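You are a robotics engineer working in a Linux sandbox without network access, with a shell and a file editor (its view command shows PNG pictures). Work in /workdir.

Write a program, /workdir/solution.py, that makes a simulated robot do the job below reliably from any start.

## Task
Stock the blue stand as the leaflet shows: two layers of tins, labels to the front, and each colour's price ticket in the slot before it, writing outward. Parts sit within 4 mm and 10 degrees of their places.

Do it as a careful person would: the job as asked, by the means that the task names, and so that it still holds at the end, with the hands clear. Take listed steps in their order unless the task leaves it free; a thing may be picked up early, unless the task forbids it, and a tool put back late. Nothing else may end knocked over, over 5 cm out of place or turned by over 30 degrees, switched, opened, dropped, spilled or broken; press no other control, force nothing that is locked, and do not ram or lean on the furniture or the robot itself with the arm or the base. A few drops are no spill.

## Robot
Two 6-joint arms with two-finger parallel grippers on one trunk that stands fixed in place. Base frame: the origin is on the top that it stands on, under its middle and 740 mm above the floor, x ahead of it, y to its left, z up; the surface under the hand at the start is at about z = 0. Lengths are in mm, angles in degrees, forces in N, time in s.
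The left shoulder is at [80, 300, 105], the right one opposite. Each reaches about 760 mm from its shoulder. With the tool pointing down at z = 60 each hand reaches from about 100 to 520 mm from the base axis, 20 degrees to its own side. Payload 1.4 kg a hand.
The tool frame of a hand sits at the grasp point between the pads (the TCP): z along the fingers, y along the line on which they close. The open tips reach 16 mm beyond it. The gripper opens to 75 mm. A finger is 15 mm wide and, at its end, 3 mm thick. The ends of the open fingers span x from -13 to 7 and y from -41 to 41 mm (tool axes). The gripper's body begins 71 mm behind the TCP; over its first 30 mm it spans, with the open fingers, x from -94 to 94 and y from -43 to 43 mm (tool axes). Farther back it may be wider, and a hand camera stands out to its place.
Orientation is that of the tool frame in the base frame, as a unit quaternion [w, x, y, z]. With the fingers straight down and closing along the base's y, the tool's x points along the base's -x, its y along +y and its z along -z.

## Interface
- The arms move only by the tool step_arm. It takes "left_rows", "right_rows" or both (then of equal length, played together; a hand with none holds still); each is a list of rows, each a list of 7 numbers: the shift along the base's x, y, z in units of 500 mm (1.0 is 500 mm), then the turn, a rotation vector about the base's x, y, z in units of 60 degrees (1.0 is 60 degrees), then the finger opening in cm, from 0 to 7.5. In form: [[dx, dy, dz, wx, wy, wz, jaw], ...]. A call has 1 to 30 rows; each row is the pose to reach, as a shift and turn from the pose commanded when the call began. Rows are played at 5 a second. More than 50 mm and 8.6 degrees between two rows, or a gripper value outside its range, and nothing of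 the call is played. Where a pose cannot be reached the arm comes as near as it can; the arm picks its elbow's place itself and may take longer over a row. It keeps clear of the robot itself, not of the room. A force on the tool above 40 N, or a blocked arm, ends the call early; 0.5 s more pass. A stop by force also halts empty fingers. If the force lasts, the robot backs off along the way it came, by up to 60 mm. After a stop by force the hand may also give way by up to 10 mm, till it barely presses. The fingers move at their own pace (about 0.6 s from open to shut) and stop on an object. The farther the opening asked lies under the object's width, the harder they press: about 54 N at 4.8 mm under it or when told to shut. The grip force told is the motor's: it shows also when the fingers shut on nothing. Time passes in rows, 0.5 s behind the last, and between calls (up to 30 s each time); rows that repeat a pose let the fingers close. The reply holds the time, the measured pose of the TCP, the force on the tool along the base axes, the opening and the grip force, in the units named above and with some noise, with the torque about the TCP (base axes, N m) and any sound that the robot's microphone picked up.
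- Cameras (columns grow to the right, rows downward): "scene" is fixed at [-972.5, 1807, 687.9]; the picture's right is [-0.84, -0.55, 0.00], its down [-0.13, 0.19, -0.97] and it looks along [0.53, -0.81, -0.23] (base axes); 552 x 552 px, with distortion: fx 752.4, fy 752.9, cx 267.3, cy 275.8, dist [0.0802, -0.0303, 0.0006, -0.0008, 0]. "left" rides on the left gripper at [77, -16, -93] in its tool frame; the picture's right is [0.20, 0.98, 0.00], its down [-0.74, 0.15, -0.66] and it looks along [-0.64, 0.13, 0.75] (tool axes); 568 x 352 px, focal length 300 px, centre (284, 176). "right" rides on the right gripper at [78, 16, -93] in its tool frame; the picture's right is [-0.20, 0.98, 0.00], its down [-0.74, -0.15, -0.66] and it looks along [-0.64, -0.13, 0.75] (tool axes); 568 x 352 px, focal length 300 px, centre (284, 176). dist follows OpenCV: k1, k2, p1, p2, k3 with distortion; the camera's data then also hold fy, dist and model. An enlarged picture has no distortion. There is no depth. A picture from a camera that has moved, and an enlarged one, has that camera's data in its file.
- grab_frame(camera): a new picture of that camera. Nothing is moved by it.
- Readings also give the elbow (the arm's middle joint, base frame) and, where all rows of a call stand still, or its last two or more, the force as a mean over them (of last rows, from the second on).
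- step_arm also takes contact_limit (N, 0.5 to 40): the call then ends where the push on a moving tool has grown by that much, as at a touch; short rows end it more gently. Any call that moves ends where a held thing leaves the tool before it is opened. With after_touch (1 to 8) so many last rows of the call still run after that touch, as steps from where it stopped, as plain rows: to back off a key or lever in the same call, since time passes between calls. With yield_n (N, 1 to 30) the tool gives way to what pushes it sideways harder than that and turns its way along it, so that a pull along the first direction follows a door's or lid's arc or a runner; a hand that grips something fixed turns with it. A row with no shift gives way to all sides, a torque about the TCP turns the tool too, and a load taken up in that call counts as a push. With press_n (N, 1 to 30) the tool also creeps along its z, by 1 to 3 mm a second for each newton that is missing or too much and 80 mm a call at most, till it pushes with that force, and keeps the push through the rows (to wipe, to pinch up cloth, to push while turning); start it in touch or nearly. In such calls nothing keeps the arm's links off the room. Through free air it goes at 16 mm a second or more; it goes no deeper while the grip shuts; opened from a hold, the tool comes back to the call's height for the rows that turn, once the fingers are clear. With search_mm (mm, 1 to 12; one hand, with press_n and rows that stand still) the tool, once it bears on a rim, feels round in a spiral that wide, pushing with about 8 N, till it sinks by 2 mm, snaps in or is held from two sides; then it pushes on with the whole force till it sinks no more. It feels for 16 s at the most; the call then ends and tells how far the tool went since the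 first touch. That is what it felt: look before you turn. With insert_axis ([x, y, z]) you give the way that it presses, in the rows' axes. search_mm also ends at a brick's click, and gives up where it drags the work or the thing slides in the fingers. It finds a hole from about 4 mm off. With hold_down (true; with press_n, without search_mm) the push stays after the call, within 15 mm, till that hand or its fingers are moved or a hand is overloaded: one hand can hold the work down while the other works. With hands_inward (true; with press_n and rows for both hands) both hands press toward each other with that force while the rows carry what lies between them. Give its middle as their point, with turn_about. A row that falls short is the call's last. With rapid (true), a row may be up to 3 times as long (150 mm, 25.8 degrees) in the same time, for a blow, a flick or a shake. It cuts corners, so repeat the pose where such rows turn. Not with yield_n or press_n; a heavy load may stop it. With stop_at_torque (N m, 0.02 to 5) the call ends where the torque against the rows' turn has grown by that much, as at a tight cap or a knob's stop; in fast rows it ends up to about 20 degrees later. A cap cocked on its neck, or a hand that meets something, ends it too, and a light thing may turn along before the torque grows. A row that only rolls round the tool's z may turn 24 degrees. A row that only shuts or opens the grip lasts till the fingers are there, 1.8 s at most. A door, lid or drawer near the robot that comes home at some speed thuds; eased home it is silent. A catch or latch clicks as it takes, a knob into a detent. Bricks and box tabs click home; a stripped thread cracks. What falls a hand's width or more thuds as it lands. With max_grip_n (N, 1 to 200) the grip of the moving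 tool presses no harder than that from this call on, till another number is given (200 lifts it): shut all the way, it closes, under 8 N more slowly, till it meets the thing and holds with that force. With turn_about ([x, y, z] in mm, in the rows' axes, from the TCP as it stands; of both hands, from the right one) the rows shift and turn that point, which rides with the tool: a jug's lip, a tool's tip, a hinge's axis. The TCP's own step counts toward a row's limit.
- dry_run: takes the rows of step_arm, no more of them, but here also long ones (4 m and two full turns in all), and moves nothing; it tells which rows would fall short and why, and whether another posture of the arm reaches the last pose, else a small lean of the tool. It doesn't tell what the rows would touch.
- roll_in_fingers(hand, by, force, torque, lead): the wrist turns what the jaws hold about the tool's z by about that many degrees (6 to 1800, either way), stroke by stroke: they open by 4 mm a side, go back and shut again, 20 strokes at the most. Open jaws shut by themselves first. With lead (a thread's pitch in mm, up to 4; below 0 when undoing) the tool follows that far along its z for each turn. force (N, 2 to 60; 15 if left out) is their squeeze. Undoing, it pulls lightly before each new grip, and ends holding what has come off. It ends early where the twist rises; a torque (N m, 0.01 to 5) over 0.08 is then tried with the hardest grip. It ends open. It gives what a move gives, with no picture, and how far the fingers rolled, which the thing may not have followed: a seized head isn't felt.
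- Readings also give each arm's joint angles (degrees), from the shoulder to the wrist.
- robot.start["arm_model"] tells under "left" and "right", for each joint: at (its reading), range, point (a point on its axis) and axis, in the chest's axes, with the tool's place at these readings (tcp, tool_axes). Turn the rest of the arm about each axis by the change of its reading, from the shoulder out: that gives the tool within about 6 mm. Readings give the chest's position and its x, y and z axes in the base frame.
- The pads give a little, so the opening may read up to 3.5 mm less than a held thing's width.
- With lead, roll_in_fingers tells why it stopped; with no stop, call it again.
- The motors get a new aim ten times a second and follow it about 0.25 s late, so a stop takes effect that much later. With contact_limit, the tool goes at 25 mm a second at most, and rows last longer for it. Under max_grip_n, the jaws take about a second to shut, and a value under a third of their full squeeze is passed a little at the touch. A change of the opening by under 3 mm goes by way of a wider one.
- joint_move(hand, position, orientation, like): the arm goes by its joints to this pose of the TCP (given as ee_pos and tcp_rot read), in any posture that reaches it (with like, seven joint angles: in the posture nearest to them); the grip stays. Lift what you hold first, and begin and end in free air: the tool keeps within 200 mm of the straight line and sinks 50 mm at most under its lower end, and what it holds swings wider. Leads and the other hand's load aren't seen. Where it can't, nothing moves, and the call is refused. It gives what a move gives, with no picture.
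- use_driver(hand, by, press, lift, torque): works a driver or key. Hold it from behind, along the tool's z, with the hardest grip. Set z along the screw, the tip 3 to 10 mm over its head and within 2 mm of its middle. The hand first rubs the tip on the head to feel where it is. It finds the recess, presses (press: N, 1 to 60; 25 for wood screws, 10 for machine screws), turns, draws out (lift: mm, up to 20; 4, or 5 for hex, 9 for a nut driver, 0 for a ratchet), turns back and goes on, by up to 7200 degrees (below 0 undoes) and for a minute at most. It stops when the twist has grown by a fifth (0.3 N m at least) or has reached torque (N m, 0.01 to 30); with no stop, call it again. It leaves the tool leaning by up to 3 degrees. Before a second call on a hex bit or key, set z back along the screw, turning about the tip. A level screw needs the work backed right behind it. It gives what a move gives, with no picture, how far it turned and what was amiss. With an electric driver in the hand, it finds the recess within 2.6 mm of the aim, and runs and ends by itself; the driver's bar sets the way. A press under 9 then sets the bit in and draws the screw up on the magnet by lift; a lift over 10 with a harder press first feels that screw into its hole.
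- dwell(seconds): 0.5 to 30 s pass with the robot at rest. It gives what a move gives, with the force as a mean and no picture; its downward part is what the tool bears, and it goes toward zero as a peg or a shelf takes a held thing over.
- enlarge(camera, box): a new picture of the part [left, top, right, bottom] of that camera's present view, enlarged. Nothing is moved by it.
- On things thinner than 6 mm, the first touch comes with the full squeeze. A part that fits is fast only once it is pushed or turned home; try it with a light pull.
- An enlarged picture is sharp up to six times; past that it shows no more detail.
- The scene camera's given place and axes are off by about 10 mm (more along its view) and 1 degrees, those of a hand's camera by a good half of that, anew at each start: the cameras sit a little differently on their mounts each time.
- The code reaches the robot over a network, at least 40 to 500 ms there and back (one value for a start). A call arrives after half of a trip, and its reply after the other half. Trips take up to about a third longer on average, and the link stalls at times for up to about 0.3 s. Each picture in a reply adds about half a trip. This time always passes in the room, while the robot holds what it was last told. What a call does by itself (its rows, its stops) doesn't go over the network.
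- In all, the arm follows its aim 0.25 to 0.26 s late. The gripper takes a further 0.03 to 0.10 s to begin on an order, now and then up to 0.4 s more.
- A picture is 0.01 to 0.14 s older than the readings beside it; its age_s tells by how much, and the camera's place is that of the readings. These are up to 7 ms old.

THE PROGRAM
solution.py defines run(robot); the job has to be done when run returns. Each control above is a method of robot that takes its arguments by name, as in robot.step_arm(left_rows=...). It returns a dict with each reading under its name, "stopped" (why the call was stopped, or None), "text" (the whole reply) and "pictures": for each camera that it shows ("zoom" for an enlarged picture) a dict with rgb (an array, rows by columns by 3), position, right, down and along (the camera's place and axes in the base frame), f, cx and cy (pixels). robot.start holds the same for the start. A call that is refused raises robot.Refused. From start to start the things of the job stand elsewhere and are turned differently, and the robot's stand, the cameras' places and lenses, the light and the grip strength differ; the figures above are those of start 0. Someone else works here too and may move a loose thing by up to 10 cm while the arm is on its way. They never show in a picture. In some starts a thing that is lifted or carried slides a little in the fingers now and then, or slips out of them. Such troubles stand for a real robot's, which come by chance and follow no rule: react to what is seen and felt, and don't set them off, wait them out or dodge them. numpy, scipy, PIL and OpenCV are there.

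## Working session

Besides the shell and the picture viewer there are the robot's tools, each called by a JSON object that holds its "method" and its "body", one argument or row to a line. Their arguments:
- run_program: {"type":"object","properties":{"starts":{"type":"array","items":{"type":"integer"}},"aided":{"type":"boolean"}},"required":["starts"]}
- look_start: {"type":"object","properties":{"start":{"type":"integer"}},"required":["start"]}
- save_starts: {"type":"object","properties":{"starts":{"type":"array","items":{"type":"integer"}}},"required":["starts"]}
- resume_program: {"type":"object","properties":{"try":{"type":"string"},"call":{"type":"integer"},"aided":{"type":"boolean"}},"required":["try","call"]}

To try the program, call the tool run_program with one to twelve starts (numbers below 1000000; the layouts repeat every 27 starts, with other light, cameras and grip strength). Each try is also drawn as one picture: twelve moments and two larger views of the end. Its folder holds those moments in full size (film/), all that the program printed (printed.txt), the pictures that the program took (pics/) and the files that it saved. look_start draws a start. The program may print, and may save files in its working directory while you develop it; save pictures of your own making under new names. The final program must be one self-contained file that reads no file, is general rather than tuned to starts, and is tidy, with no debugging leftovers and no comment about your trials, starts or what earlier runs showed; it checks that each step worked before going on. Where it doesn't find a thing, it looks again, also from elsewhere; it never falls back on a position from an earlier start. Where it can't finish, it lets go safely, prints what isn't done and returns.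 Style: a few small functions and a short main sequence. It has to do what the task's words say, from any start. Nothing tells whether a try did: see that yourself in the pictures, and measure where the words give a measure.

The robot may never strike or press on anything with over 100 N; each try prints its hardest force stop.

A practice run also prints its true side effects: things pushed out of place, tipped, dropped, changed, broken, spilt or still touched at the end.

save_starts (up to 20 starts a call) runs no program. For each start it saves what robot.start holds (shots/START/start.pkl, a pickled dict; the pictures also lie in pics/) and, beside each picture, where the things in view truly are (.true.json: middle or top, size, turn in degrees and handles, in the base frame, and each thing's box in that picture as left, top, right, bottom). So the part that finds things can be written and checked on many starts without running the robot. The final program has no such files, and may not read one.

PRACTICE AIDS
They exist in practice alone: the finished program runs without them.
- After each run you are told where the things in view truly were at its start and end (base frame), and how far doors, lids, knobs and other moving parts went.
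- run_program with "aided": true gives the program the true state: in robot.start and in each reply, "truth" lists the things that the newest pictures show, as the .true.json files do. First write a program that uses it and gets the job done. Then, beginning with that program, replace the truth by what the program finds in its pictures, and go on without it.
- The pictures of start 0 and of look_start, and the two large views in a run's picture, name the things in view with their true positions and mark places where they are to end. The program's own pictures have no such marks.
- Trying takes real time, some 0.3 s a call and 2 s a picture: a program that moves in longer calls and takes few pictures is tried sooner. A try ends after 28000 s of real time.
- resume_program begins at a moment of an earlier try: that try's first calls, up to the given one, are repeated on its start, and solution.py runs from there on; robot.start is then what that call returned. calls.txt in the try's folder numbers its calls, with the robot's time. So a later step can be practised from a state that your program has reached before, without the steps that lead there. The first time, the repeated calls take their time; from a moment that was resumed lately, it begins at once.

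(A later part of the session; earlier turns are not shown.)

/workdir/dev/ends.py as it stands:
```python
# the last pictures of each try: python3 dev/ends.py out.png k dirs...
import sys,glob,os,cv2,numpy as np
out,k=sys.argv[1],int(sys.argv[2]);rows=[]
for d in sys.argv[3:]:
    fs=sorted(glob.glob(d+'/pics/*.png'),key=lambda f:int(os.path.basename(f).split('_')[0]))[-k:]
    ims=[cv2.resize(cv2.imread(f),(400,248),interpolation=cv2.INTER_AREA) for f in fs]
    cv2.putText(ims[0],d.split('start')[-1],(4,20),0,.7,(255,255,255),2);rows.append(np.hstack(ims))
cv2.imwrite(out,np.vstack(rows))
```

{"method": "run_program", "body": {
  "starts": [405,408,410,414,416,418,419,420,422,424,425,430]
}}

```text
start 405: the program ran to its end; ended at 1392 s after 697 calls; force stops 0; side effects: none; picture: runs/031_start405/film.png
truly, at the start (base frame, mm): sardine tin middle [209.0, -417.0, 48.0], turned -124.0 degrees; sardine tin middle [226.0, 406.0, 48.0], turned -68.0 degrees; sardine tin middle [359.0, -499.0, 48.0], turned -111.0 degrees; sardine tin middle [368.0, 318.0, 48.0], turned -32.0 degrees; price ticket middle [156.0, -61.0, 29.0], turned -72.0 degrees; chili sardine tin middle [285.0, -374.0, 48.0], turned -112.0 degrees; chili sardine tin middle [210.0, -334.0, 48.0], turned -117.0 degrees; chili sardine tin middle [285.0, -458.0, 48.0], turned -20.0 degrees; chili sardine tin middle [220.0, 241.0, 48.0], turned -45.0 degrees; price ticket middle [94.0, 128.0, 29.0], turned -72.0 degrees; corned beef tin middle [368.0, 235.0, 48.0], turned -151.0 degrees; corned beef tin middle [293.0, 279.0, 48.0], turned -100.0 degrees; corned beef tin middle [375.0, 400.0, 48.0], turned -86.0 degrees; price ticket middle [188.0, -156.0, 29.0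], turned -72.0 degrees; meat loaf tin middle [357.0, -331.0, 48.0], turned -56.0 degrees; meat loaf tin middle [299.0, 362.0, 48.0], turned -107.0 degrees
truly, at the end (base frame, mm): sardine tin middle [310.0, 145.0, 62.0], turned -90.0 degrees; sardine tin middle [311.0, 89.0, 149.0], turned -89.0 degrees; sardine tin middle [309.0, 88.0, 62.0], turned -88.0 degrees; sardine tin middle [310.0, 144.0, 149.0], turned -90.0 degrees; price ticket middle [236.0, 117.0, 31.0], turned -90.0 degrees; chili sardine tin middle [311.0, -23.0, 62.0], turned -91.0 degrees; chili sardine tin middle [311.0, -22.0, 149.0], turned -91.0 degrees; chili sardine tin middle [309.0, 34.0, 62.0], turned -90.0 degrees; chili sardine tin middle [311.0, 34.0, 149.0], turned -89.0 degrees; price ticket middle [237.0, 6.0, 31.0], turned -90.0 degrees; corned beef tin middle [310.0, -133.0, 149.0], turned -90.0 degrees; corned beef tin middle [310.0, -78.0, 149.0], turned -90.0 degrees; corned beef tin middle [310.0, -78.0, 62.0], turned -89.0 degrees; corned beef tin middle [309.0, -132.0, 62.0], turned -90.0 degrees; price ticket middle [238.0, -104.0, 31.0], turned -90.0 degrees; meat loaf tin middle [310.0, -189.0, 149.0], turned -90.0 degrees
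take: it slipped out of the fingers

start 408: the program ran to its end; ended at 1365 s after 676 calls; force stops 0; side effects: none; picture: runs/031_start408/film.png
truly, at the start (base frame, mm): sardine tin middle [226.0, -320.0, 48.0], turned -125.0 degrees; sardine tin middle [265.0, 495.0, 48.0], turned -62.0 degrees; sardine tin middle [374.0, -404.0, 48.0], turned -112.0 degrees; sardine tin middle [416.0, 423.0, 48.0], turned -25.0 degrees; price ticket middle [131.0, -1.0, 29.0], turned -107.0 degrees; chili sardine tin middle [302.0, -278.0, 48.0], turned -113.0 degrees; chili sardine tin middle [228.0, -237.0, 48.0], turned -118.0 degrees; chili sardine tin middle [301.0, -362.0, 48.0], turned -21.0 degrees; chili sardine tin middle [276.0, 330.0, 48.0], turned -39.0 degrees; corned beef tin middle [424.0, 340.0, 48.0], turned -145.0 degrees; corned beef tin middle [226.0, -402.0, 48.0], turned -111.0 degrees; corned beef tin middle [345.0, 376.0, 48.0], turned -94.0 degrees; corned beef tin middle [413.0, 505.0, 48.0], turned -80.0 degrees; price ticket middle [102.0, -96.0, 29.0], turned -107.0 degrees; meat loaf tin middle [376.0, -236.0, 48.0], turned -57.0 degrees; meat loaf tin middle [342.0, 459.0, 48.0], turned -101.0 degrees
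truly, at the end (base frame, mm): sardine tin middle [309.0, 244.0, 62.0], turned -91.0 degrees; sardine tin middle [309.0, 189.0, 62.0], turned -89.0 degrees; sardine tin middle [310.0, 189.0, 149.0], turned -89.0 degrees; sardine tin middle [310.0, 245.0, 149.0], turned -90.0 degrees; price ticket middle [237.0, 217.0, 31.0], turned -90.0 degrees; chili sardine tin middle [309.0, 133.0, 149.0], turned -90.0 degrees; chili sardine tin middle [309.0, 133.0, 62.0], turned -90.0 degrees; chili sardine tin middle [310.0, 79.0, 149.0], turned -89.0 degrees; price ticket middle [236.0, 106.0, 31.0], turned -90.0 degrees; corned beef tin middle [311.0, -34.0, 62.0], turned -90.0 degrees; price ticket middle [237.0, -6.0, 31.0], turned -90.0 degrees; meat loaf tin middle [310.0, -144.0, 149.0], turned -91.0 degrees; meat loaf tin middle [310.0, -144.0, 62.0], turned -90.0 degrees; meat loaf tin middle [312.0, -89.0, 62.0], turned -89.0 degrees; price ticket middle [236.0, -116.0, 31.0], turned -90.0 degrees
take: it slipped out of the fingers

start 410: the program ran to its end; ended at 1715 s after 714 calls; force stops 0; side effects: none; picture: runs/031_start410/film.png
truly, at the start (base frame, mm): sardine tin middle [234.0, -322.0, 48.0], turned -122.0 degrees; sardine tin middle [251.0, 495.0, 48.0], turned -68.0 degrees; sardine tin middle [386.0, -399.0, 48.0], turned -109.0 degrees; sardine tin middle [394.0, 409.0, 48.0], turned -31.0 degrees; price ticket middle [124.0, -8.0, 29.0], turned -107.0 degrees; chili sardine tin middle [308.0, -277.0, 48.0], turned -110.0 degrees; chili sardine tin middle [232.0, -239.0, 48.0], turned -115.0 degrees; chili sardine tin middle [311.0, -360.0, 48.0], turned -18.0 degrees; chili sardine tin middle [245.0,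 330.0, 48.0], turned -45.0 degrees; price ticket middle [181.0, 183.0, 29.0], turned -107.0 degrees; corned beef tin middle [394.0, 325.0, 48.0], turned -151.0 degrees; corned beef tin middle [238.0, -404.0, 48.0], turned -108.0 degrees; corned beef tin middle [319.0, 369.0, 48.0], turned -99.0 degrees; corned beef tin middle [399.0, 491.0, 48.0], turned -86.0 degrees; price ticket middle [95.0, -103.0, 29.0], turned -107.0 degrees; meat loaf tin middle [379.0, -231.0, 48.0], turned -54.0 degrees
truly, at the end (base frame, mm): sardine tin middle [311.0, 245.0, 62.0], turned -89.0 degrees; sardine tin middle [310.0, 189.0, 62.0], turned -89.0 degrees; sardine tin middle [310.0, 189.0, 149.0], turned -89.0 degrees; sardine tin middle [310.0, 244.0, 149.0], turned -91.0 degrees; price ticket middle [237.0, 216.0, 31.0], turned -90.0 degrees; chili sardine tin middle [309.0, 78.0, 62.0], turned -89.0 degrees; chili sardine tin middle [309.0, 78.0, 149.0], turned -90.0 degrees; chili sardine tin middle [309.0, 135.0, 62.0], turned -90.0 degrees; chili sardine tin middle [310.0, 132.0, 149.0], turned -89.0 degrees; price ticket middle [236.0, 105.0, 31.0], turned -90.0 degrees; corned beef tin middle [310.0, -33.0, 149.0], turned -90.0 degrees; corned beef tin middle [310.0, 22.0, 149.0], turned -90.0 degrees; corned beef tin middle [311.0, 23.0, 62.0], turned -90.0 degrees; meat loaf tin middle [310.0, -146.0, 149.0], turned -90.0 degrees; meat loaf tin middle [310.0, -144.0, 62.0], turned -90.0 degrees; meat loaf tin middle [311.0, -89.0, 62.0], turned -90.0 degrees

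start 414: the program ran to its end; ended at 1601 s after 695 calls; force stops 0; side effects: none; picture: runs/031_start414/film.png
truly, at the start (base frame, mm): sardine tin middle [265.0, -522.0, 48.0], turned -121.0 degrees; sardine tin middle [297.0, 314.0, 48.0], turned -78.0 degrees; sardine tin middle [419.0, -594.0, 48.0], turned -107.0 degrees; sardine tin middle [422.0, 203.0, 48.0], turned -41.0 degrees; price ticket middle [150.0, -236.0, 29.0], turned -90.0 degrees; chili sardine tin middle [338.0, -475.0, 48.0], turned -109.0 degrees; chili sardine tin middle [260.0, -439.0, 48.0], turned -113.0 degrees; chili sardine tin middle [343.0, -558.0, 48.0], turned -17.0 degrees; price ticket middle [149.0, -37.0, 29.0], turned -90.0 degrees; corned beef tin middle [408.0, 121.0, 48.0], turned -161.0 degrees; corned beef tin middle [271.0, -604.0, 48.0], turned -106.0 degrees; corned beef tin middle [342.0, 177.0, 48.0], turned -109.0 degrees; corned beef tin middle [442.0, 283.0, 48.0], turned -96.0 degrees; price ticket middle [150.0, -336.0, 29.0], turned -90.0 degrees; meat loaf tin middle [407.0, -427.0, 48.0], turned -53.0 degrees; meat loaf tin middle [361.0, 258.0, 48.0], turned -117.0 degrees
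truly, at the end (base frame, mm): sardine tin middle [310.0, 44.0, 62.0], turned -91.0 degrees; sardine tin middle [310.0, -11.0, 149.0], turned -90.0 degrees; sardine tin middle [310.0, -10.0, 62.0], turned -89.0 degrees; sardine tin middle [310.0, 45.0, 149.0], turned -90.0 degrees; price ticket middle [237.0, 18.0, 31.0], turned -90.0 degrees; chili sardine tin middle [309.0, -66.0, 62.0], turned -90.0 degrees; chili sardine tin middle [310.0, -123.0, 149.0], turned -90.0 degrees; chili sardine tin middle [310.0, -123.0, 62.0], turned -90.0 degrees; chili sardine tin middle [310.0, -67.0, 149.0], turned -89.0 degrees; price ticket middle [237.0, -96.0, 31.0], turned -90.0 degrees; corned beef tin middle [309.0, -233.0, 149.0], turned -90.0 degrees; corned beef tin middle [310.0, -178.0, 149.0], turned -90.0 degrees; corned beef tin middle [310.0, -179.0, 62.0], turned -89.0 degrees; corned beef tin middle [309.0, -232.0, 62.0], turned -90.0 degrees; price ticket middle [237.0, -206.0, 31.0], turned -90.0 degrees; meat loaf tin middle [310.0, -290.0, 149.0], turned -89.0 degrees
take: it slipped out of the fingers
take: it slipped out of the fingers
take: it slipped out of the fingers

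start 416: the program ran to its end; ended at 1393 s after 677 calls; force stops 0; side effects: none; picture: runs/031_start416/film.png
truly, at the start (base frame, mm): sardine tin middle [213.0, -421.0, 48.0], turned -125.0 degrees; sardine tin middle [260.0, 420.0, 48.0], turned -65.0 degrees; sardine tin middle [362.0, -504.0, 48.0], turned -111.0 degrees; sardine tin middle [407.0, 341.0, 48.0], turned -28.0 degrees; price ticket middle [155.0, -49.0, 29.0], turned -80.0 degrees; chili sardine tin middle [289.0, -379.0, 48.0], turned -112.0 degrees; chili sardine tin middle [214.0, -338.0, 48.0], turned -117.0 degrees; chili sardine tin middle [288.0, -463.0, 48.0], turned -20.0 degrees; chili sardine tin middle [263.0, 254.0, 48.0], turned -42.0 degrees; corned beef tin middle [411.0, 257.0, 48.0], turned -148.0 degrees; corned beef tin middle [213.0, -503.0, 48.0], turned -110.0 degrees; corned beef tin middle [334.0, 297.0, 48.0], turned -96.0 degrees; corned beef tin middle [408.0, 423.0, 48.0], turned -83.0 degrees; price ticket middle [172.0, -147.0, 29.0], turned -80.0 degrees; meat loaf tin middle [362.0, -336.0, 48.0], turned -57.0 degrees; meat loaf tin middle [335.0, 380.0, 48.0], turned -104.0 degrees
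truly, at the end (base frame, mm): sardine tin middle [310.0, 144.0, 62.0], turned -89.0 degrees; sardine tin middle [311.0, 89.0, 149.0], turned -89.0 degrees; sardine tin middle [310.0, 88.0, 62.0], turned -89.0 degrees; sardine tin middle [310.0, 144.0, 149.0], turned -89.0 degrees; price ticket middle [237.0, 116.0, 31.0], turned -90.0 degrees; chili sardine tin middle [309.0, 34.0, 62.0], turned -89.0 degrees; chili sardine tin middle [310.0, -22.0, 149.0], turned -90.0 degrees; chili sardine tin middle [309.0, -22.0, 62.0], turned -90.0 degrees; chili sardine tin middle [310.0, 33.0, 149.0], turned -90.0 degrees; price ticket middle [236.0, 5.0, 31.0], turned -90.0 degrees; corned beef tin middle [310.0, -133.0, 149.0], turned -90.0 degrees; corned beef tin middle [309.0, -78.0, 149.0], turned -90.0 degrees; corned beef tin middle [311.0, -77.0, 62.0], turned -89.0 degrees; corned beef tin middle [309.0, -133.0, 62.0], turned -90.0 degrees; meat loaf tin middle [310.0, -245.0, 149.0], turned -90.0 degrees; meat loaf tin middle [309.0, -244.0, 62.0], turned -90.0 degrees

start 418: the program ran to its end; ended at 1536 s after 693 calls; force stops 0; side effects: none; picture: runs/031_start418/film.png
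truly, at the start (base frame, mm): sardine tin middle [240.0, 350.0, 48.0], turned -69.0 degrees; sardine tin middle [375.0, -543.0, 48.0], turned -106.0 degrees; sardine tin middle [381.0, 260.0, 48.0], turned -33.0 degrees; price ticket middle [157.0, -123.0, 29.0], turned -87.0 degrees; chili sardine tin middle [292.0, -425.0, 48.0], turned -108.0 degrees; chili sardine tin middle [214.0, -391.0, 48.0], turned -112.0 degrees; chili sardine tin middle [298.0, -508.0, 48.0], turned -16.0 degrees; chili sardine tin middle [231.0, 185.0, 48.0], turned -47.0 degrees; price ticket middle [147.0, 76.0, 29.0], turned -87.0 degrees; corned beef tin middle [379.0, 176.0, 48.0], turned -152.0 degrees; corned beef tin middle [227.0, -555.0, 48.0], turned -105.0 degrees; corned beef tin middle [305.0, 222.0, 48.0], turned -101.0 degrees; corned beef tin middle [389.0, 341.0, 48.0], turned -87.0 degrees; price ticket middle [162.0, -223.0, 29.0], turned -87.0 degrees; meat loaf tin middle [361.0, -376.0, 48.0], turned -52.0 degrees; meat loaf tin middle [313.0, 305.0, 48.0], turned -108.0 degrees
truly, at the end (base frame, mm): sardine tin middle [309.0, 93.0, 62.0], turned -91.0 degrees; sardine tin middle [310.0, 39.0, 149.0], turned -89.0 degrees; sardine tin middle [310.0, 39.0, 62.0], turned -89.0 degrees; sardine tin middle [311.0, 95.0, 149.0], turned -90.0 degrees; price ticket middle [237.0, 67.0, 31.0], turned -90.0 degrees; chili sardine tin middle [309.0, -17.0, 62.0], turned -89.0 degrees; chili sardine tin middle [310.0, -73.0, 149.0], turned -90.0 degrees; chili sardine tin middle [309.0, -73.0, 62.0], turned -91.0 degrees; chili sardine tin middle [310.0, -17.0, 149.0], turned -90.0 degrees; price ticket middle [237.0, -45.0, 31.0], turned -90.0 degrees; corned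 beef tin middle [310.0, -183.0, 149.0], turned -90.0 degrees; corned beef tin middle [310.0, -128.0, 149.0], turned -90.0 degrees; corned beef tin middle [309.0, -128.0, 62.0], turned -89.0 degrees; corned beef tin middle [309.0, -183.0, 62.0], turned -90.0 degrees; price ticket middle [237.0, -157.0, 31.0], turned -90.0 degrees; meat loaf tin middle [310.0, -294.0, 62.0], turned -90.0 degrees
take: it slipped out of the fingers

start 419: the program ran to its end; ended at 1428 s after 657 calls; force stops 0; side effects: none; picture: runs/031_start419/film.png
truly, at the start (base frame, mm): sardine tin middle [186.0, -405.0, 48.0], turned -132.0 degrees; sardine tin middle [343.0, 399.0, 48.0], turned -68.0 degrees; sardine tin middle [324.0, -505.0, 48.0], turned -118.0 degrees; sardine tin middle [486.0, 312.0, 48.0], turned -31.0 degrees; price ticket middle [175.0, -107.0, 29.0], turned -93.0 degrees; chili sardine tin middle [266.0, -372.0, 48.0], turned -119.0 degrees; chili sardine tin middle [197.0, -322.0, 48.0], turned -124.0 degrees; chili sardine tin middle [255.0, -455.0, 48.0], turned -27.0 degrees; chili sardine tin middle [337.0, 233.0, 48.0], turned -45.0 degrees; price ticket middle [186.0, 92.0, 29.0], turned -93.0 degrees; corned beef tin middle [486.0, 228.0, 48.0], turned -151.0 degrees; corned beef tin middle [411.0, 272.0, 48.0], turned -99.0 degrees; corned beef tin middle [491.0, 394.0, 48.0], turned -86.0 degrees; price ticket middle [170.0, -207.0, 29.0], turned -93.0 degrees; meat loaf tin middle [343.0, -338.0, 48.0], turned -63.0 degrees; meat loaf tin middle [416.0, 355.0, 48.0], turned -107.0 degrees
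truly, at the end (base frame, mm): sardine tin middle [309.0, 144.0, 62.0], turned -90.0 degrees; sardine tin middle [309.0, 145.0, 149.0], turned -90.0 degrees; sardine tin middle [311.0, 88.0, 62.0], turned -90.0 degrees; sardine tin middle [310.0, 89.0, 149.0], turned -89.0 degrees; price ticket middle [237.0, 116.0, 31.0], turned -90.0 degrees; chili sardine tin middle [310.0, 34.0, 62.0], turned -90.0 degrees; chili sardine tin middle [309.0, 34.0, 149.0], turned -90.0 degrees; chili sardine tin middle [310.0, -22.0, 62.0], turned -91.0 degrees; chili sardine tin middle [310.0, -22.0, 149.0], turned -90.0 degrees; price ticket middle [238.0, 7.0, 31.0], turned -90.0 degrees; corned beef tin middle [310.0, -78.0, 149.0], turned -90.0 degrees; corned beef tin middle [308.0, -77.0, 62.0], turned -90.0 degrees; corned beef tin middle [310.0, -133.0, 149.0], turned -89.0 degrees; corned beef tin middle [310.0, -132.0, 62.0], turned -90.0 degrees; price ticket middle [236.0, -105.0, 31.0], turned -90.0 degrees; meat loaf tin middle [311.0, -189.0, 149.0], turned -90.0 degrees

start 420: the program ran to its end; ended at 1494 s after 726 calls; force stops 0; side effects: none; picture: runs/031_start420/film.png
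truly, at the start (base frame, mm): sardine tin middle [202.0, -522.0, 48.0], turned -121.0 degrees; sardine tin middle [207.0, 315.0, 48.0], turned -65.0 degrees; sardine tin middle [356.0, -594.0, 48.0], turned -107.0 degrees; sardine tin middle [353.0, 234.0, 48.0], turned -29.0 degrees; price ticket middle [174.0, -172.0, 29.0], turned -93.0 degrees; chili sardine tin middle [275.0, -474.0, 48.0], turned -109.0 degrees; chili sardine tin middle [198.0, -439.0, 48.0], turned -113.0 degrees; chili sardine tin middle [280.0, -558.0, 48.0], turned -17.0 degrees; chili sardine tin middle [207.0, 150.0, 48.0], turned -43.0 degrees; price ticket middle [185.0, 27.0, 29.0], turned -93.0 degrees; corned beef tin middle [356.0, 150.0, 48.0], turned -148.0 degrees; corned beef tin middle [208.0, -603.0, 48.0], turned -106.0 degrees; corned beef tin middle [279.0, 191.0, 48.0], turned -97.0 degrees; corned beef tin middle [355.0, 316.0, 48.0], turned -84.0 degrees; price ticket middle [169.0, -271.0, 29.0], turned -93.0 degrees; meat loaf tin middle [345.0, -427.0, 48.0], turned -53.0 degrees
truly, at the end (base frame, mm): sardine tin middle [309.0, 46.0, 62.0], turned -89.0 degrees; sardine tin middle [312.0, -11.0, 149.0], turned -89.0 degrees; sardine tin middle [311.0, -11.0, 62.0], turned -89.0 degrees; sardine tin middle [309.0, 45.0, 149.0], turned -91.0 degrees; price ticket middle [237.0, 15.0, 31.0], turned -90.0 degrees; chili sardine tin middle [309.0, -66.0, 62.0], turned -88.0 degrees; chili sardine tin middle [310.0, -121.0, 149.0], turned -90.0 degrees; chili sardine tin middle [309.0, -122.0, 62.0], turned -91.0 degrees; chili sardine tin middle [311.0, -67.0, 149.0], turned -90.0 degrees; price ticket middle [237.0, -95.0, 31.0], turned -90.0 degrees; corned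 beef tin middle [310.0, -233.0, 149.0], turned -90.0 degrees; corned beef tin middle [310.0, -178.0, 149.0], turned -90.0 degrees; corned beef tin middle [309.0, -178.0, 62.0], turned -89.0 degrees; corned beef tin middle [310.0, -233.0, 62.0], turned -90.0 degrees; price ticket middle [236.0, -204.0, 31.0], turned -90.0 degrees; meat loaf tin middle [310.0, -289.0, 149.0], turned -90.0 degrees

start 422: the program ran to its end; ended at 1506 s after 668 calls; force stops 0; side effects: none; picture: runs/031_start422/film.png
truly, at the start (base frame, mm): sardine tin middle [190.0, -419.0, 48.0], turned -126.0 degrees; sardine tin middle [232.0, 407.0, 48.0], turned -65.0 degrees; sardine tin middle [338.0, -504.0, 48.0], turned -112.0 degrees; sardine tin middle [378.0, 327.0, 48.0], turned -29.0 degrees; price ticket middle [173.0, -103.0, 29.0], turned -80.0 degrees; chili sardine tin middle [266.0, -378.0, 48.0], turned -113.0 degrees; chili sardine tin middle [192.0, -336.0, 48.0], turned -118.0 degrees; chili sardine tin middle [264.0, -461.0, 48.0], turned -21.0 degrees; chili sardine tin middle [233.0, 242.0, 48.0], turned -43.0 degrees; price ticket middle [140.0, 93.0, 29.0], turned -80.0 degrees; corned beef tin middle [381.0, 243.0, 48.0], turned -148.0 degrees; corned beef tin middle [305.0, 284.0, 48.0], turned -97.0 degrees; corned beef tin middle [380.0, 409.0, 48.0], turned -83.0 degrees; price ticket middle [190.0, -202.0, 29.0], turned -80.0 degrees; meat loaf tin middle [340.0, -336.0, 48.0], turned -57.0 degrees; meat loaf tin middle [306.0, 367.0, 48.0], turned -104.0 degrees
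truly, at the end (base frame, mm): sardine tin middle [309.0, 144.0, 62.0], turned -89.0 degrees; sardine tin middle [310.0, 88.0, 149.0], turned -89.0 degrees; sardine tin middle [309.0, 87.0, 62.0], turned -89.0 degrees; sardine tin middle [310.0, 145.0, 149.0], turned -90.0 degrees; price ticket middle [237.0, 118.0, 31.0], turned -90.0 degrees; chili sardine tin middle [309.0, -22.0, 62.0], turned -89.0 degrees; chili sardine tin middle [309.0, 34.0, 149.0], turned -90.0 degrees; chili sardine tin middle [309.0, 32.0, 62.0], turned -89.0 degrees; chili sardine tin middle [310.0, -22.0, 149.0], turned -89.0 degrees; price ticket middle [237.0, 5.0, 31.0], turned -90.0 degrees; corned beef tin middle [310.0, -133.0, 149.0], turned -90.0 degrees; corned beef tin middle [310.0, -77.0, 149.0], turned -89.0 degrees; corned beef tin middle [310.0, -78.0, 62.0], turned -89.0 degrees; corned beef tin middle [310.0, -133.0, 62.0], turned -90.0 degrees; price ticket middle [236.0, -105.0, 31.0], turned -90.0 degrees; meat loaf tin middle [310.0, -245.0, 149.0], turned -90.0 degrees
take: it slipped out of the fingers

start 424: the program ran to its end; ended at 1444 s after 666 calls; force stops 0; side effects: none; picture: runs/031_start424/film.png
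truly, at the start (base frame, mm): sardine tin middle [218.0, 411.0, 48.0], turned -63.0 degrees; sardine tin middle [326.0, -503.0, 48.0], turned -111.0 degrees; sardine tin middle [367.0, 335.0, 48.0], turned -27.0 degrees; price ticket middle [148.0, -104.0, 29.0], turned -87.0 degrees; chili sardine tin middle [251.0, -378.0, 48.0], turned -112.0 degrees; chili sardine tin middle [176.0, -338.0, 48.0], turned -117.0 degrees; chili sardine tin middle [251.0, -462.0, 48.0], turned -20.0 degrees; chili sardine tin middle [225.0, 246.0, 48.0], turned -41.0 degrees; price ticket middle [137.0, 94.0, 29.0], turned -87.0 degrees; corned beef tin middle [373.0, 252.0, 48.0], turned -146.0 degrees; corned beef tin middle [177.0, -503.0, 48.0], turned -110.0 degrees; corned beef tin middle [295.0, 290.0, 48.0], turned -95.0 degrees; corned beef tin middle [367.0, 417.0, 48.0], turned -82.0 degrees; price ticket middle [153.0, -204.0, 29.0], turned -87.0 degrees; meat loaf tin middle [324.0, -335.0, 48.0], turned -56.0 degrees; meat loaf tin middle [294.0, 373.0, 48.0], turned -102.0 degrees
truly, at the end (base frame, mm): sardine tin middle [310.0, 145.0, 62.0], turned -90.0 degrees; sardine tin middle [310.0, 89.0, 149.0], turned -89.0 degrees; sardine tin middle [311.0, 88.0, 62.0], turned -89.0 degrees; sardine tin middle [310.0, 144.0, 149.0], turned -90.0 degrees; price ticket middle [238.0, 117.0, 31.0], turned -90.0 degrees; chili sardine tin middle [310.0, -22.0, 62.0], turned -91.0 degrees; chili sardine tin middle [310.0, -22.0, 149.0], turned -91.0 degrees; chili sardine tin middle [309.0, 32.0, 62.0], turned -90.0 degrees; chili sardine tin middle [310.0, 34.0, 149.0], turned -89.0 degrees; corned beef tin middle [310.0, -77.0, 149.0], turned -90.0 degrees;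 price ticket middle [236.0, -105.0, 31.0], turned -90.0 degrees; meat loaf tin middle [310.0, -244.0, 149.0], turned -90.0 degrees; price ticket middle [237.0, -215.0, 31.0], turned -90.0 degrees

start 425: the program ran to its end; ended at 1641 s after 685 calls; force stops 0; side effects: none; picture: runs/031_start425/film.png
truly, at the start (base frame, mm): sardine tin middle [199.0, -518.0, 48.0], turned -127.0 degrees; sardine tin middle [238.0, 299.0, 48.0], turned -59.0 degrees; sardine tin middle [345.0, -606.0, 48.0], turned -113.0 degrees; sardine tin middle [392.0, 234.0, 48.0], turned -23.0 degrees; price ticket middle [182.0, -224.0, 29.0], turned -84.0 degrees; chili sardine tin middle [276.0, -478.0, 48.0], turned -115.0 degrees; chili sardine tin middle [203.0, -435.0, 48.0], turned -119.0 degrees; chili sardine tin middle [273.0, -562.0, 48.0], turned -23.0 degrees; chili sardine tin middle [257.0, 135.0, 48.0], turned -37.0 degrees; price ticket middle [161.0, -26.0, 29.0], turned -84.0 degrees; corned beef tin middle [404.0, 151.0, 48.0], turned -142.0 degrees; corned beef tin middle [196.0, -600.0, 48.0], turned -112.0 degrees; corned beef tin middle [324.0, 184.0, 48.0], turned -91.0 degrees; corned beef tin middle [386.0, 316.0, 48.0], turned -78.0 degrees; price ticket middle [192.0, -323.0, 29.0], turned -84.0 degrees; meat loaf tin middle [351.0, -438.0, 48.0], turned -59.0 degrees
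truly, at the end (base frame, mm): sardine tin middle [310.0, 43.0, 62.0], turned -91.0 degrees; sardine tin middle [310.0, -12.0, 149.0], turned -89.0 degrees; sardine tin middle [310.0, -12.0, 62.0], turned -89.0 degrees; sardine tin middle [310.0, 44.0, 149.0], turned -89.0 degrees; price ticket middle [237.0, 16.0, 31.0], turned -90.0 degrees; chili sardine tin middle [310.0, -67.0, 62.0], turned -90.0 degrees; chili sardine tin middle [309.0, -123.0, 149.0], turned -90.0 degrees; chili sardine tin middle [310.0, -123.0, 62.0], turned -89.0 degrees; chili sardine tin middle [310.0, -67.0, 149.0], turned -89.0 degrees; price ticket middle [237.0, -95.0, 31.0], turned -90.0 degrees; corned beef tin middle [310.0, -232.0, 149.0], turned -90.0 degrees; corned beef tin middle [310.0, -178.0, 149.0], turned -90.0 degrees; corned beef tin middle [309.0, -180.0, 62.0], turned -89.0 degrees; corned beef tin middle [310.0, -234.0, 62.0], turned -89.0 degrees; price ticket middle [236.0, -205.0, 31.0], turned -90.0 degrees; meat loaf tin middle [309.0, -289.0, 149.0], turned -89.0 degrees

start 430: the program ran to its end; ended at 1234 s after 601 calls; force stops 0; side effects: none; picture: runs/031_start430/film.png
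truly, at the start (base frame, mm): sardine tin middle [244.0, -319.0, 48.0], turned -124.0 degrees; sardine tin middle [200.0, 494.0, 48.0], turned -58.0 degrees; sardine tin middle [393.0, -401.0, 48.0], turned -111.0 degrees; sardine tin middle [355.0, 431.0, 48.0], turned -22.0 degrees; price ticket middle [128.0, -2.0, 29.0], turned -104.0 degrees; chili sardine tin middle [320.0, -276.0, 48.0], turned -112.0 degrees; chili sardine tin middle [245.0, -236.0, 48.0], turned -117.0 degrees; chili sardine tin middle [319.0, -360.0, 48.0], turned -20.0 degrees; chili sardine tin middle [221.0, 330.0, 48.0], turned -36.0 degrees; corned beef tin middle [368.0, 348.0, 48.0], turned -142.0 degrees; corned beef tin middle [245.0, -401.0, 48.0], turned -110.0 degrees; corned beef tin middle [287.0, 380.0, 48.0], turned -90.0 degrees; corned beef tin middle [348.0, 513.0, 48.0], turned -77.0 degrees; price ticket middle [104.0, -99.0, 29.0], turned -104.0 degrees; meat loaf tin middle [392.0, -233.0, 48.0], turned -56.0 degrees; meat loaf tin middle [279.0, 463.0, 48.0], turned -98.0 degrees
truly, at the end (base frame, mm): sardine tin middle [308.0, 244.0, 62.0], turned -91.0 degrees; sardine tin middle [310.0, 189.0, 62.0], turned -89.0 degrees; sardine tin middle [311.0, 189.0, 149.0], turned -89.0 degrees; sardine tin middle [311.0, 245.0, 149.0], turned -90.0 degrees; price ticket middle [236.0, 216.0, 31.0], turned -90.0 degrees; chili sardine tin middle [311.0, 77.0, 62.0], turned -90.0 degrees; chili sardine tin middle [310.0, 78.0, 149.0], turned -90.0 degrees; chili sardine tin middle [309.0, 134.0, 62.0], turned -89.0 degrees; chili sardine tin middle [311.0, 133.0, 149.0], turned -89.0 degrees; corned beef tin middle [310.0, -33.0, 149.0], turned -89.0 degrees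; corned beef tin middle [309.0, 22.0, 149.0], turned -90.0 degrees; corned beef tin middle [309.0, 22.0, 62.0], turned -90.0 degrees; corned beef tin middle [310.0, -34.0, 62.0], turned -89.0 degrees; price ticket middle [236.0, -6.0, 31.0], turned -90.0 degrees; meat loaf tin middle [311.0, -89.0, 149.0], turned -90.0 degrees; meat loaf tin middle [310.0, -145.0, 62.0], turned -90.0 degrees
```

```bash
cd /workdir; cmp solution.py old/solution_031_clean.py && echo same; cat runs/031_*/printed.txt | sort | uniq -c; python3 dev/ends.py dev/a.png 5 runs/031_start4{05,08,10,14,16,18}; python3 dev/ends.py dev/b.png 5 runs/031_start4{19,20,22,24,25,30}
```

```text
same
      7 take: it slipped out of the fingers
```

View /workdir/dev/a.png

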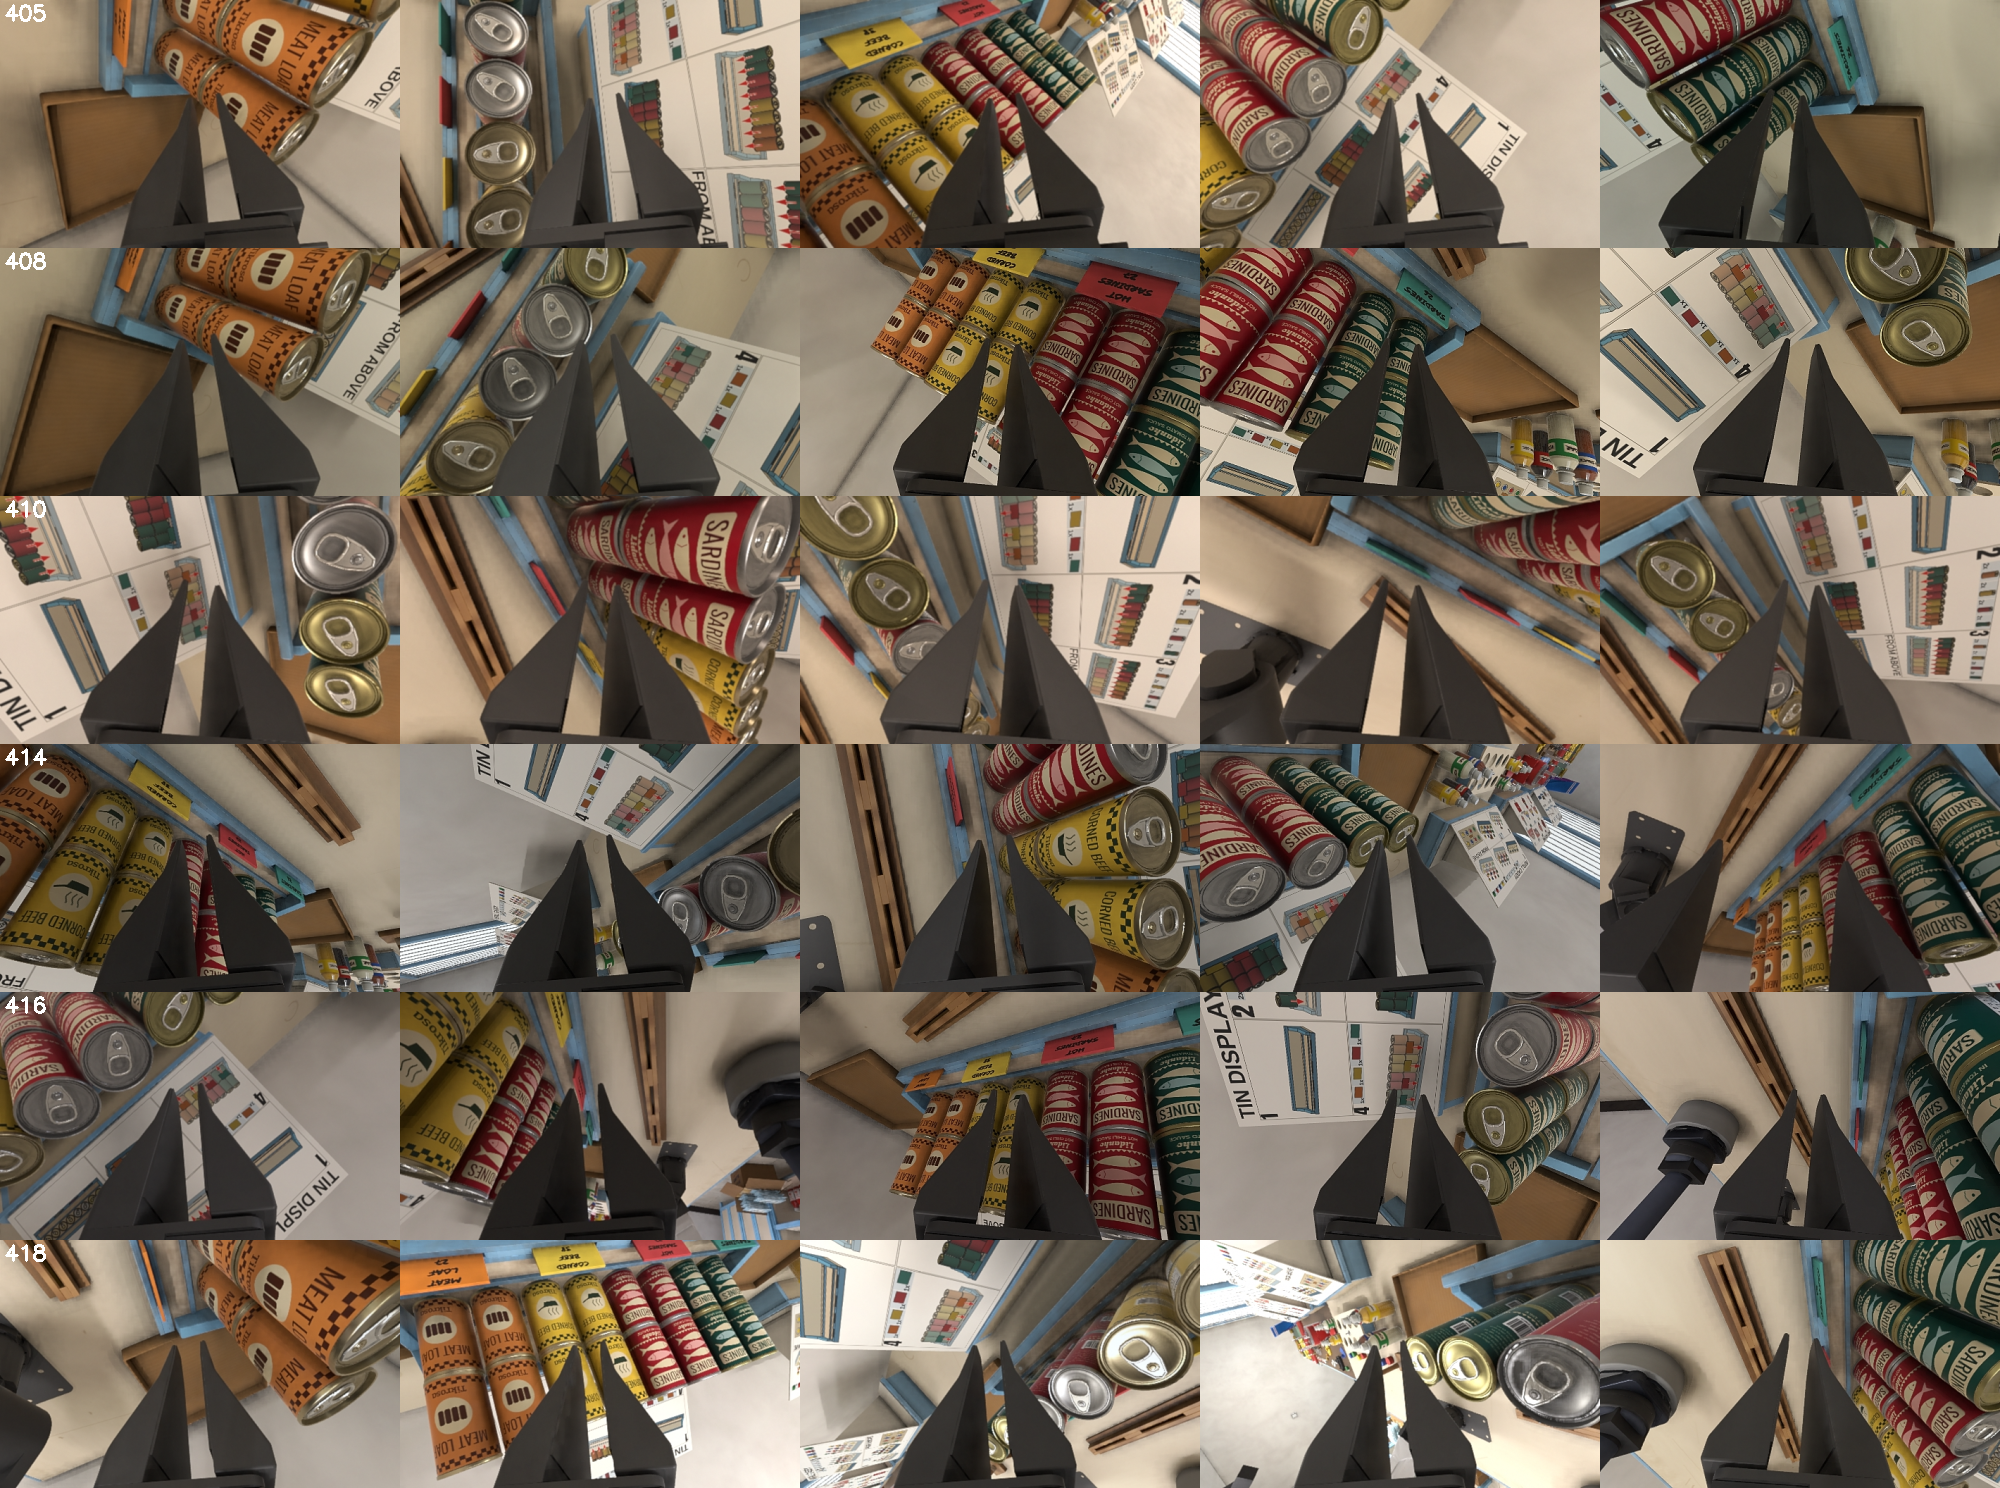

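View /workdir/dev/b.png

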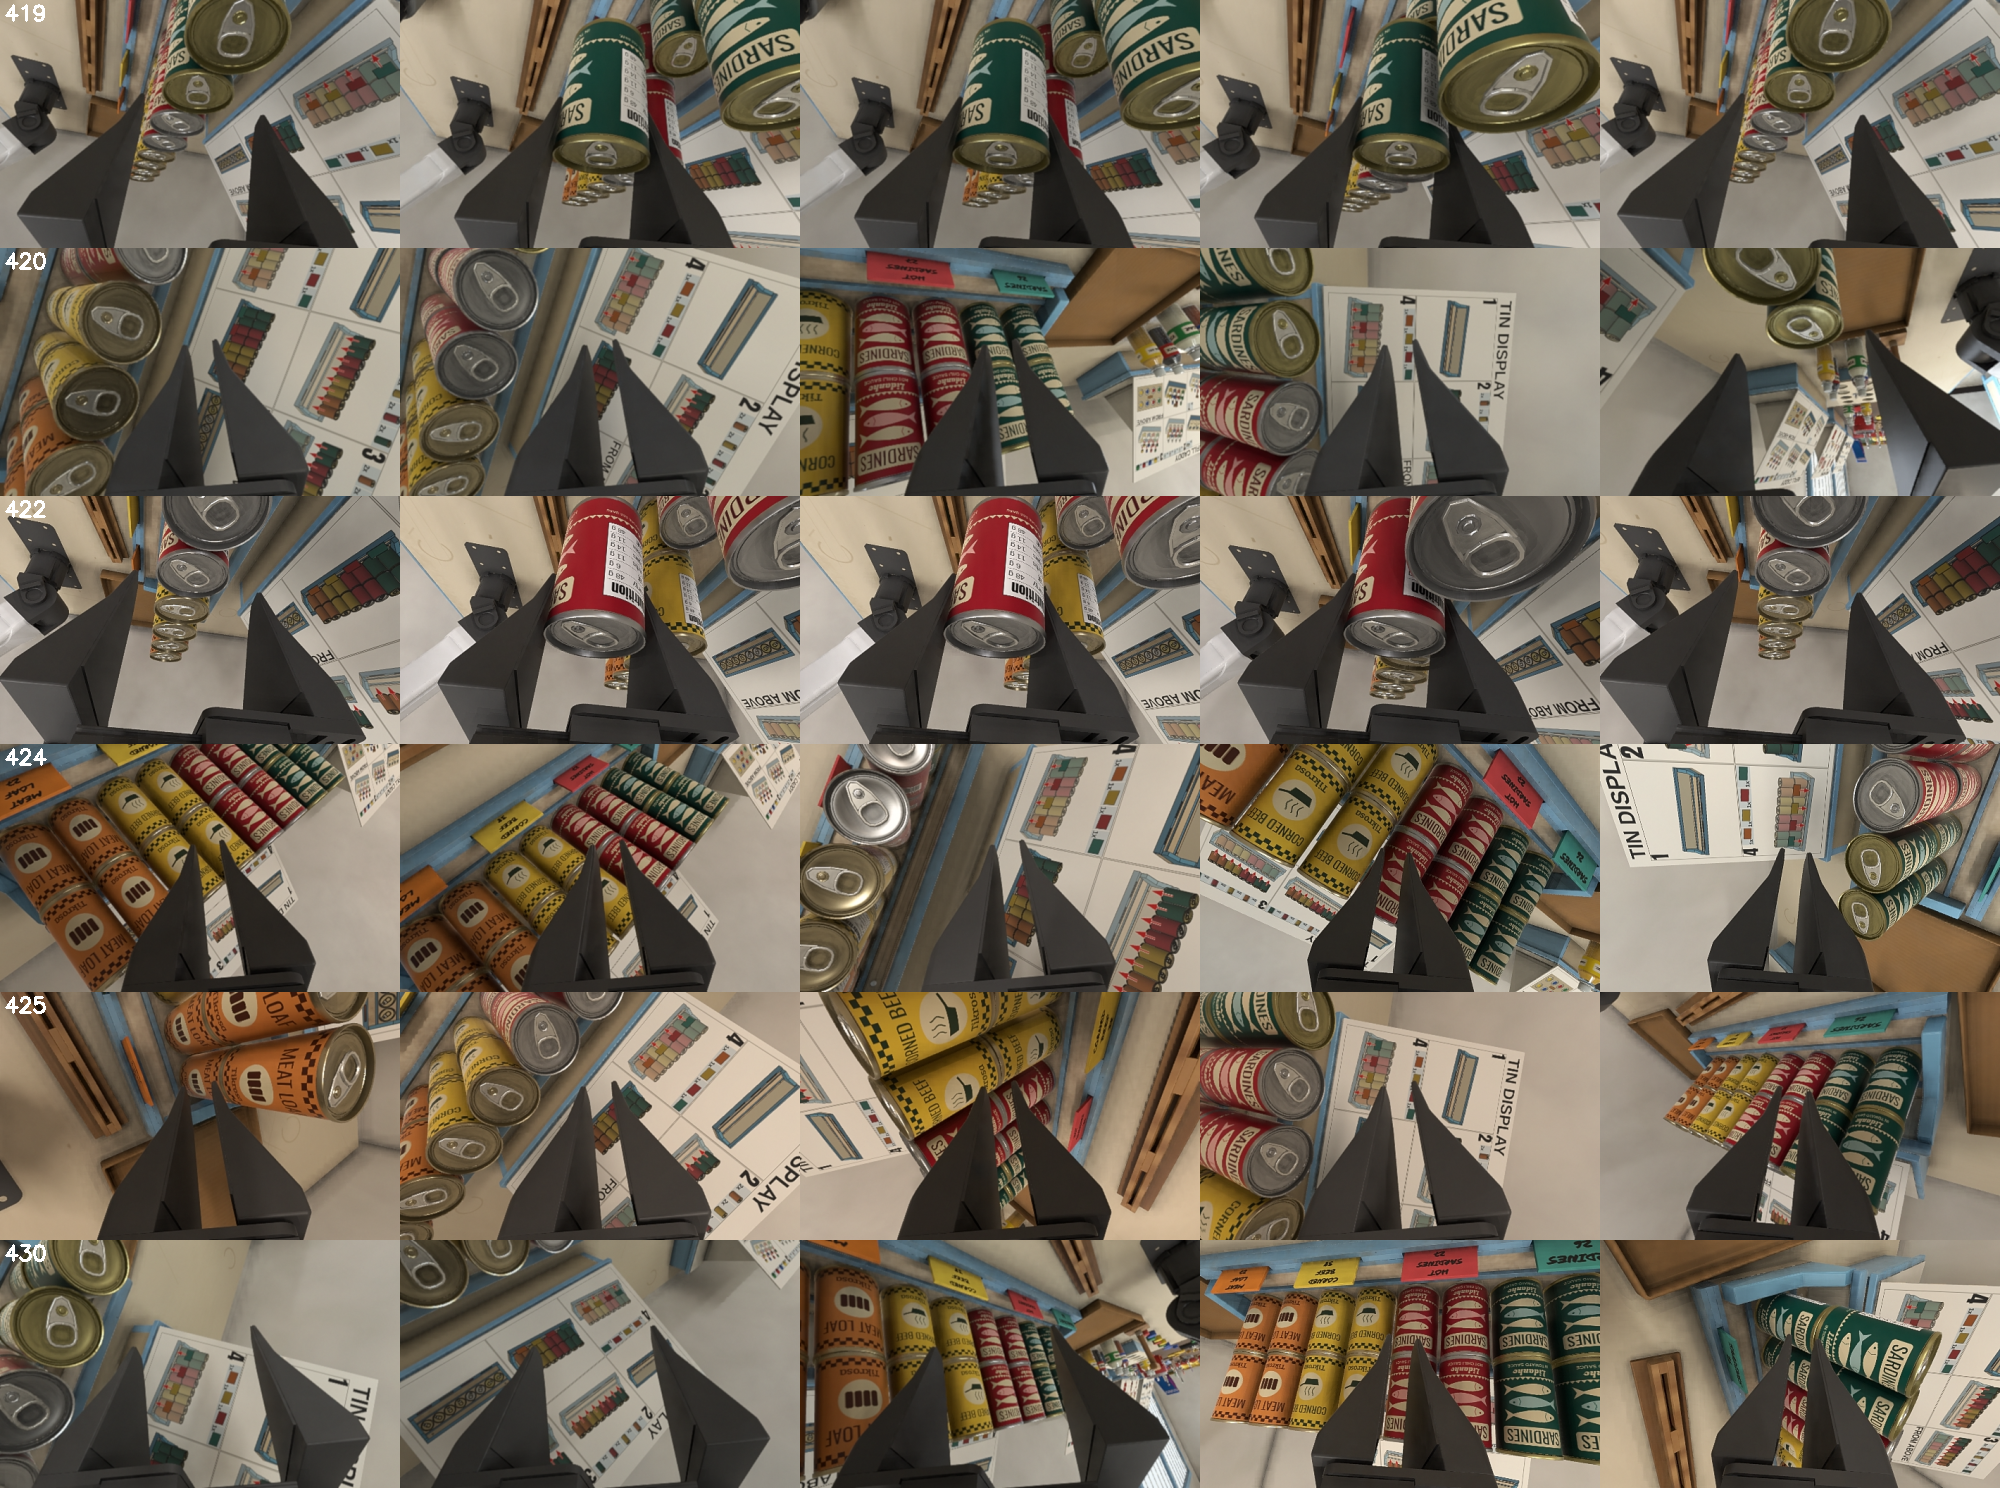

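```bash
cd /workdir; cat > dev/ends2.py <<'E'
# pictures a..b from the end, in rows of 5
import sys,glob,os,cv2,numpy as np
out,a,b=sys.argv[1],int(sys.argv[2]),int(sys.argv[3]);rows=[]
for d in sys.argv[4:]:
    fs=sorted(glob.glob(d+'/pics/*.png'),key=lambda f:int(os.path.basename(f).split('_')[0]))[-a:-b]
    ims=[cv2.resize(cv2.imread(f),(400,248),interpolation=cv2.INTER_AREA) for f in fs]
    for im,f in zip(ims,fs): cv2.putText(im,d.split('start')[-1]+' '+os.path.basename(f)[:-4],(4,20),0,.6,(0,255,255),2)
    rows+=[np.hstack(ims[i:i+5]) for i in range(0,len(ims),5)]
cv2.imwrite(out,np.vstack(rows))
E
python3 dev/ends2.py dev/a.png 15 5 runs/031_start4{10,19,20,22}
```

```text
(no output)
```

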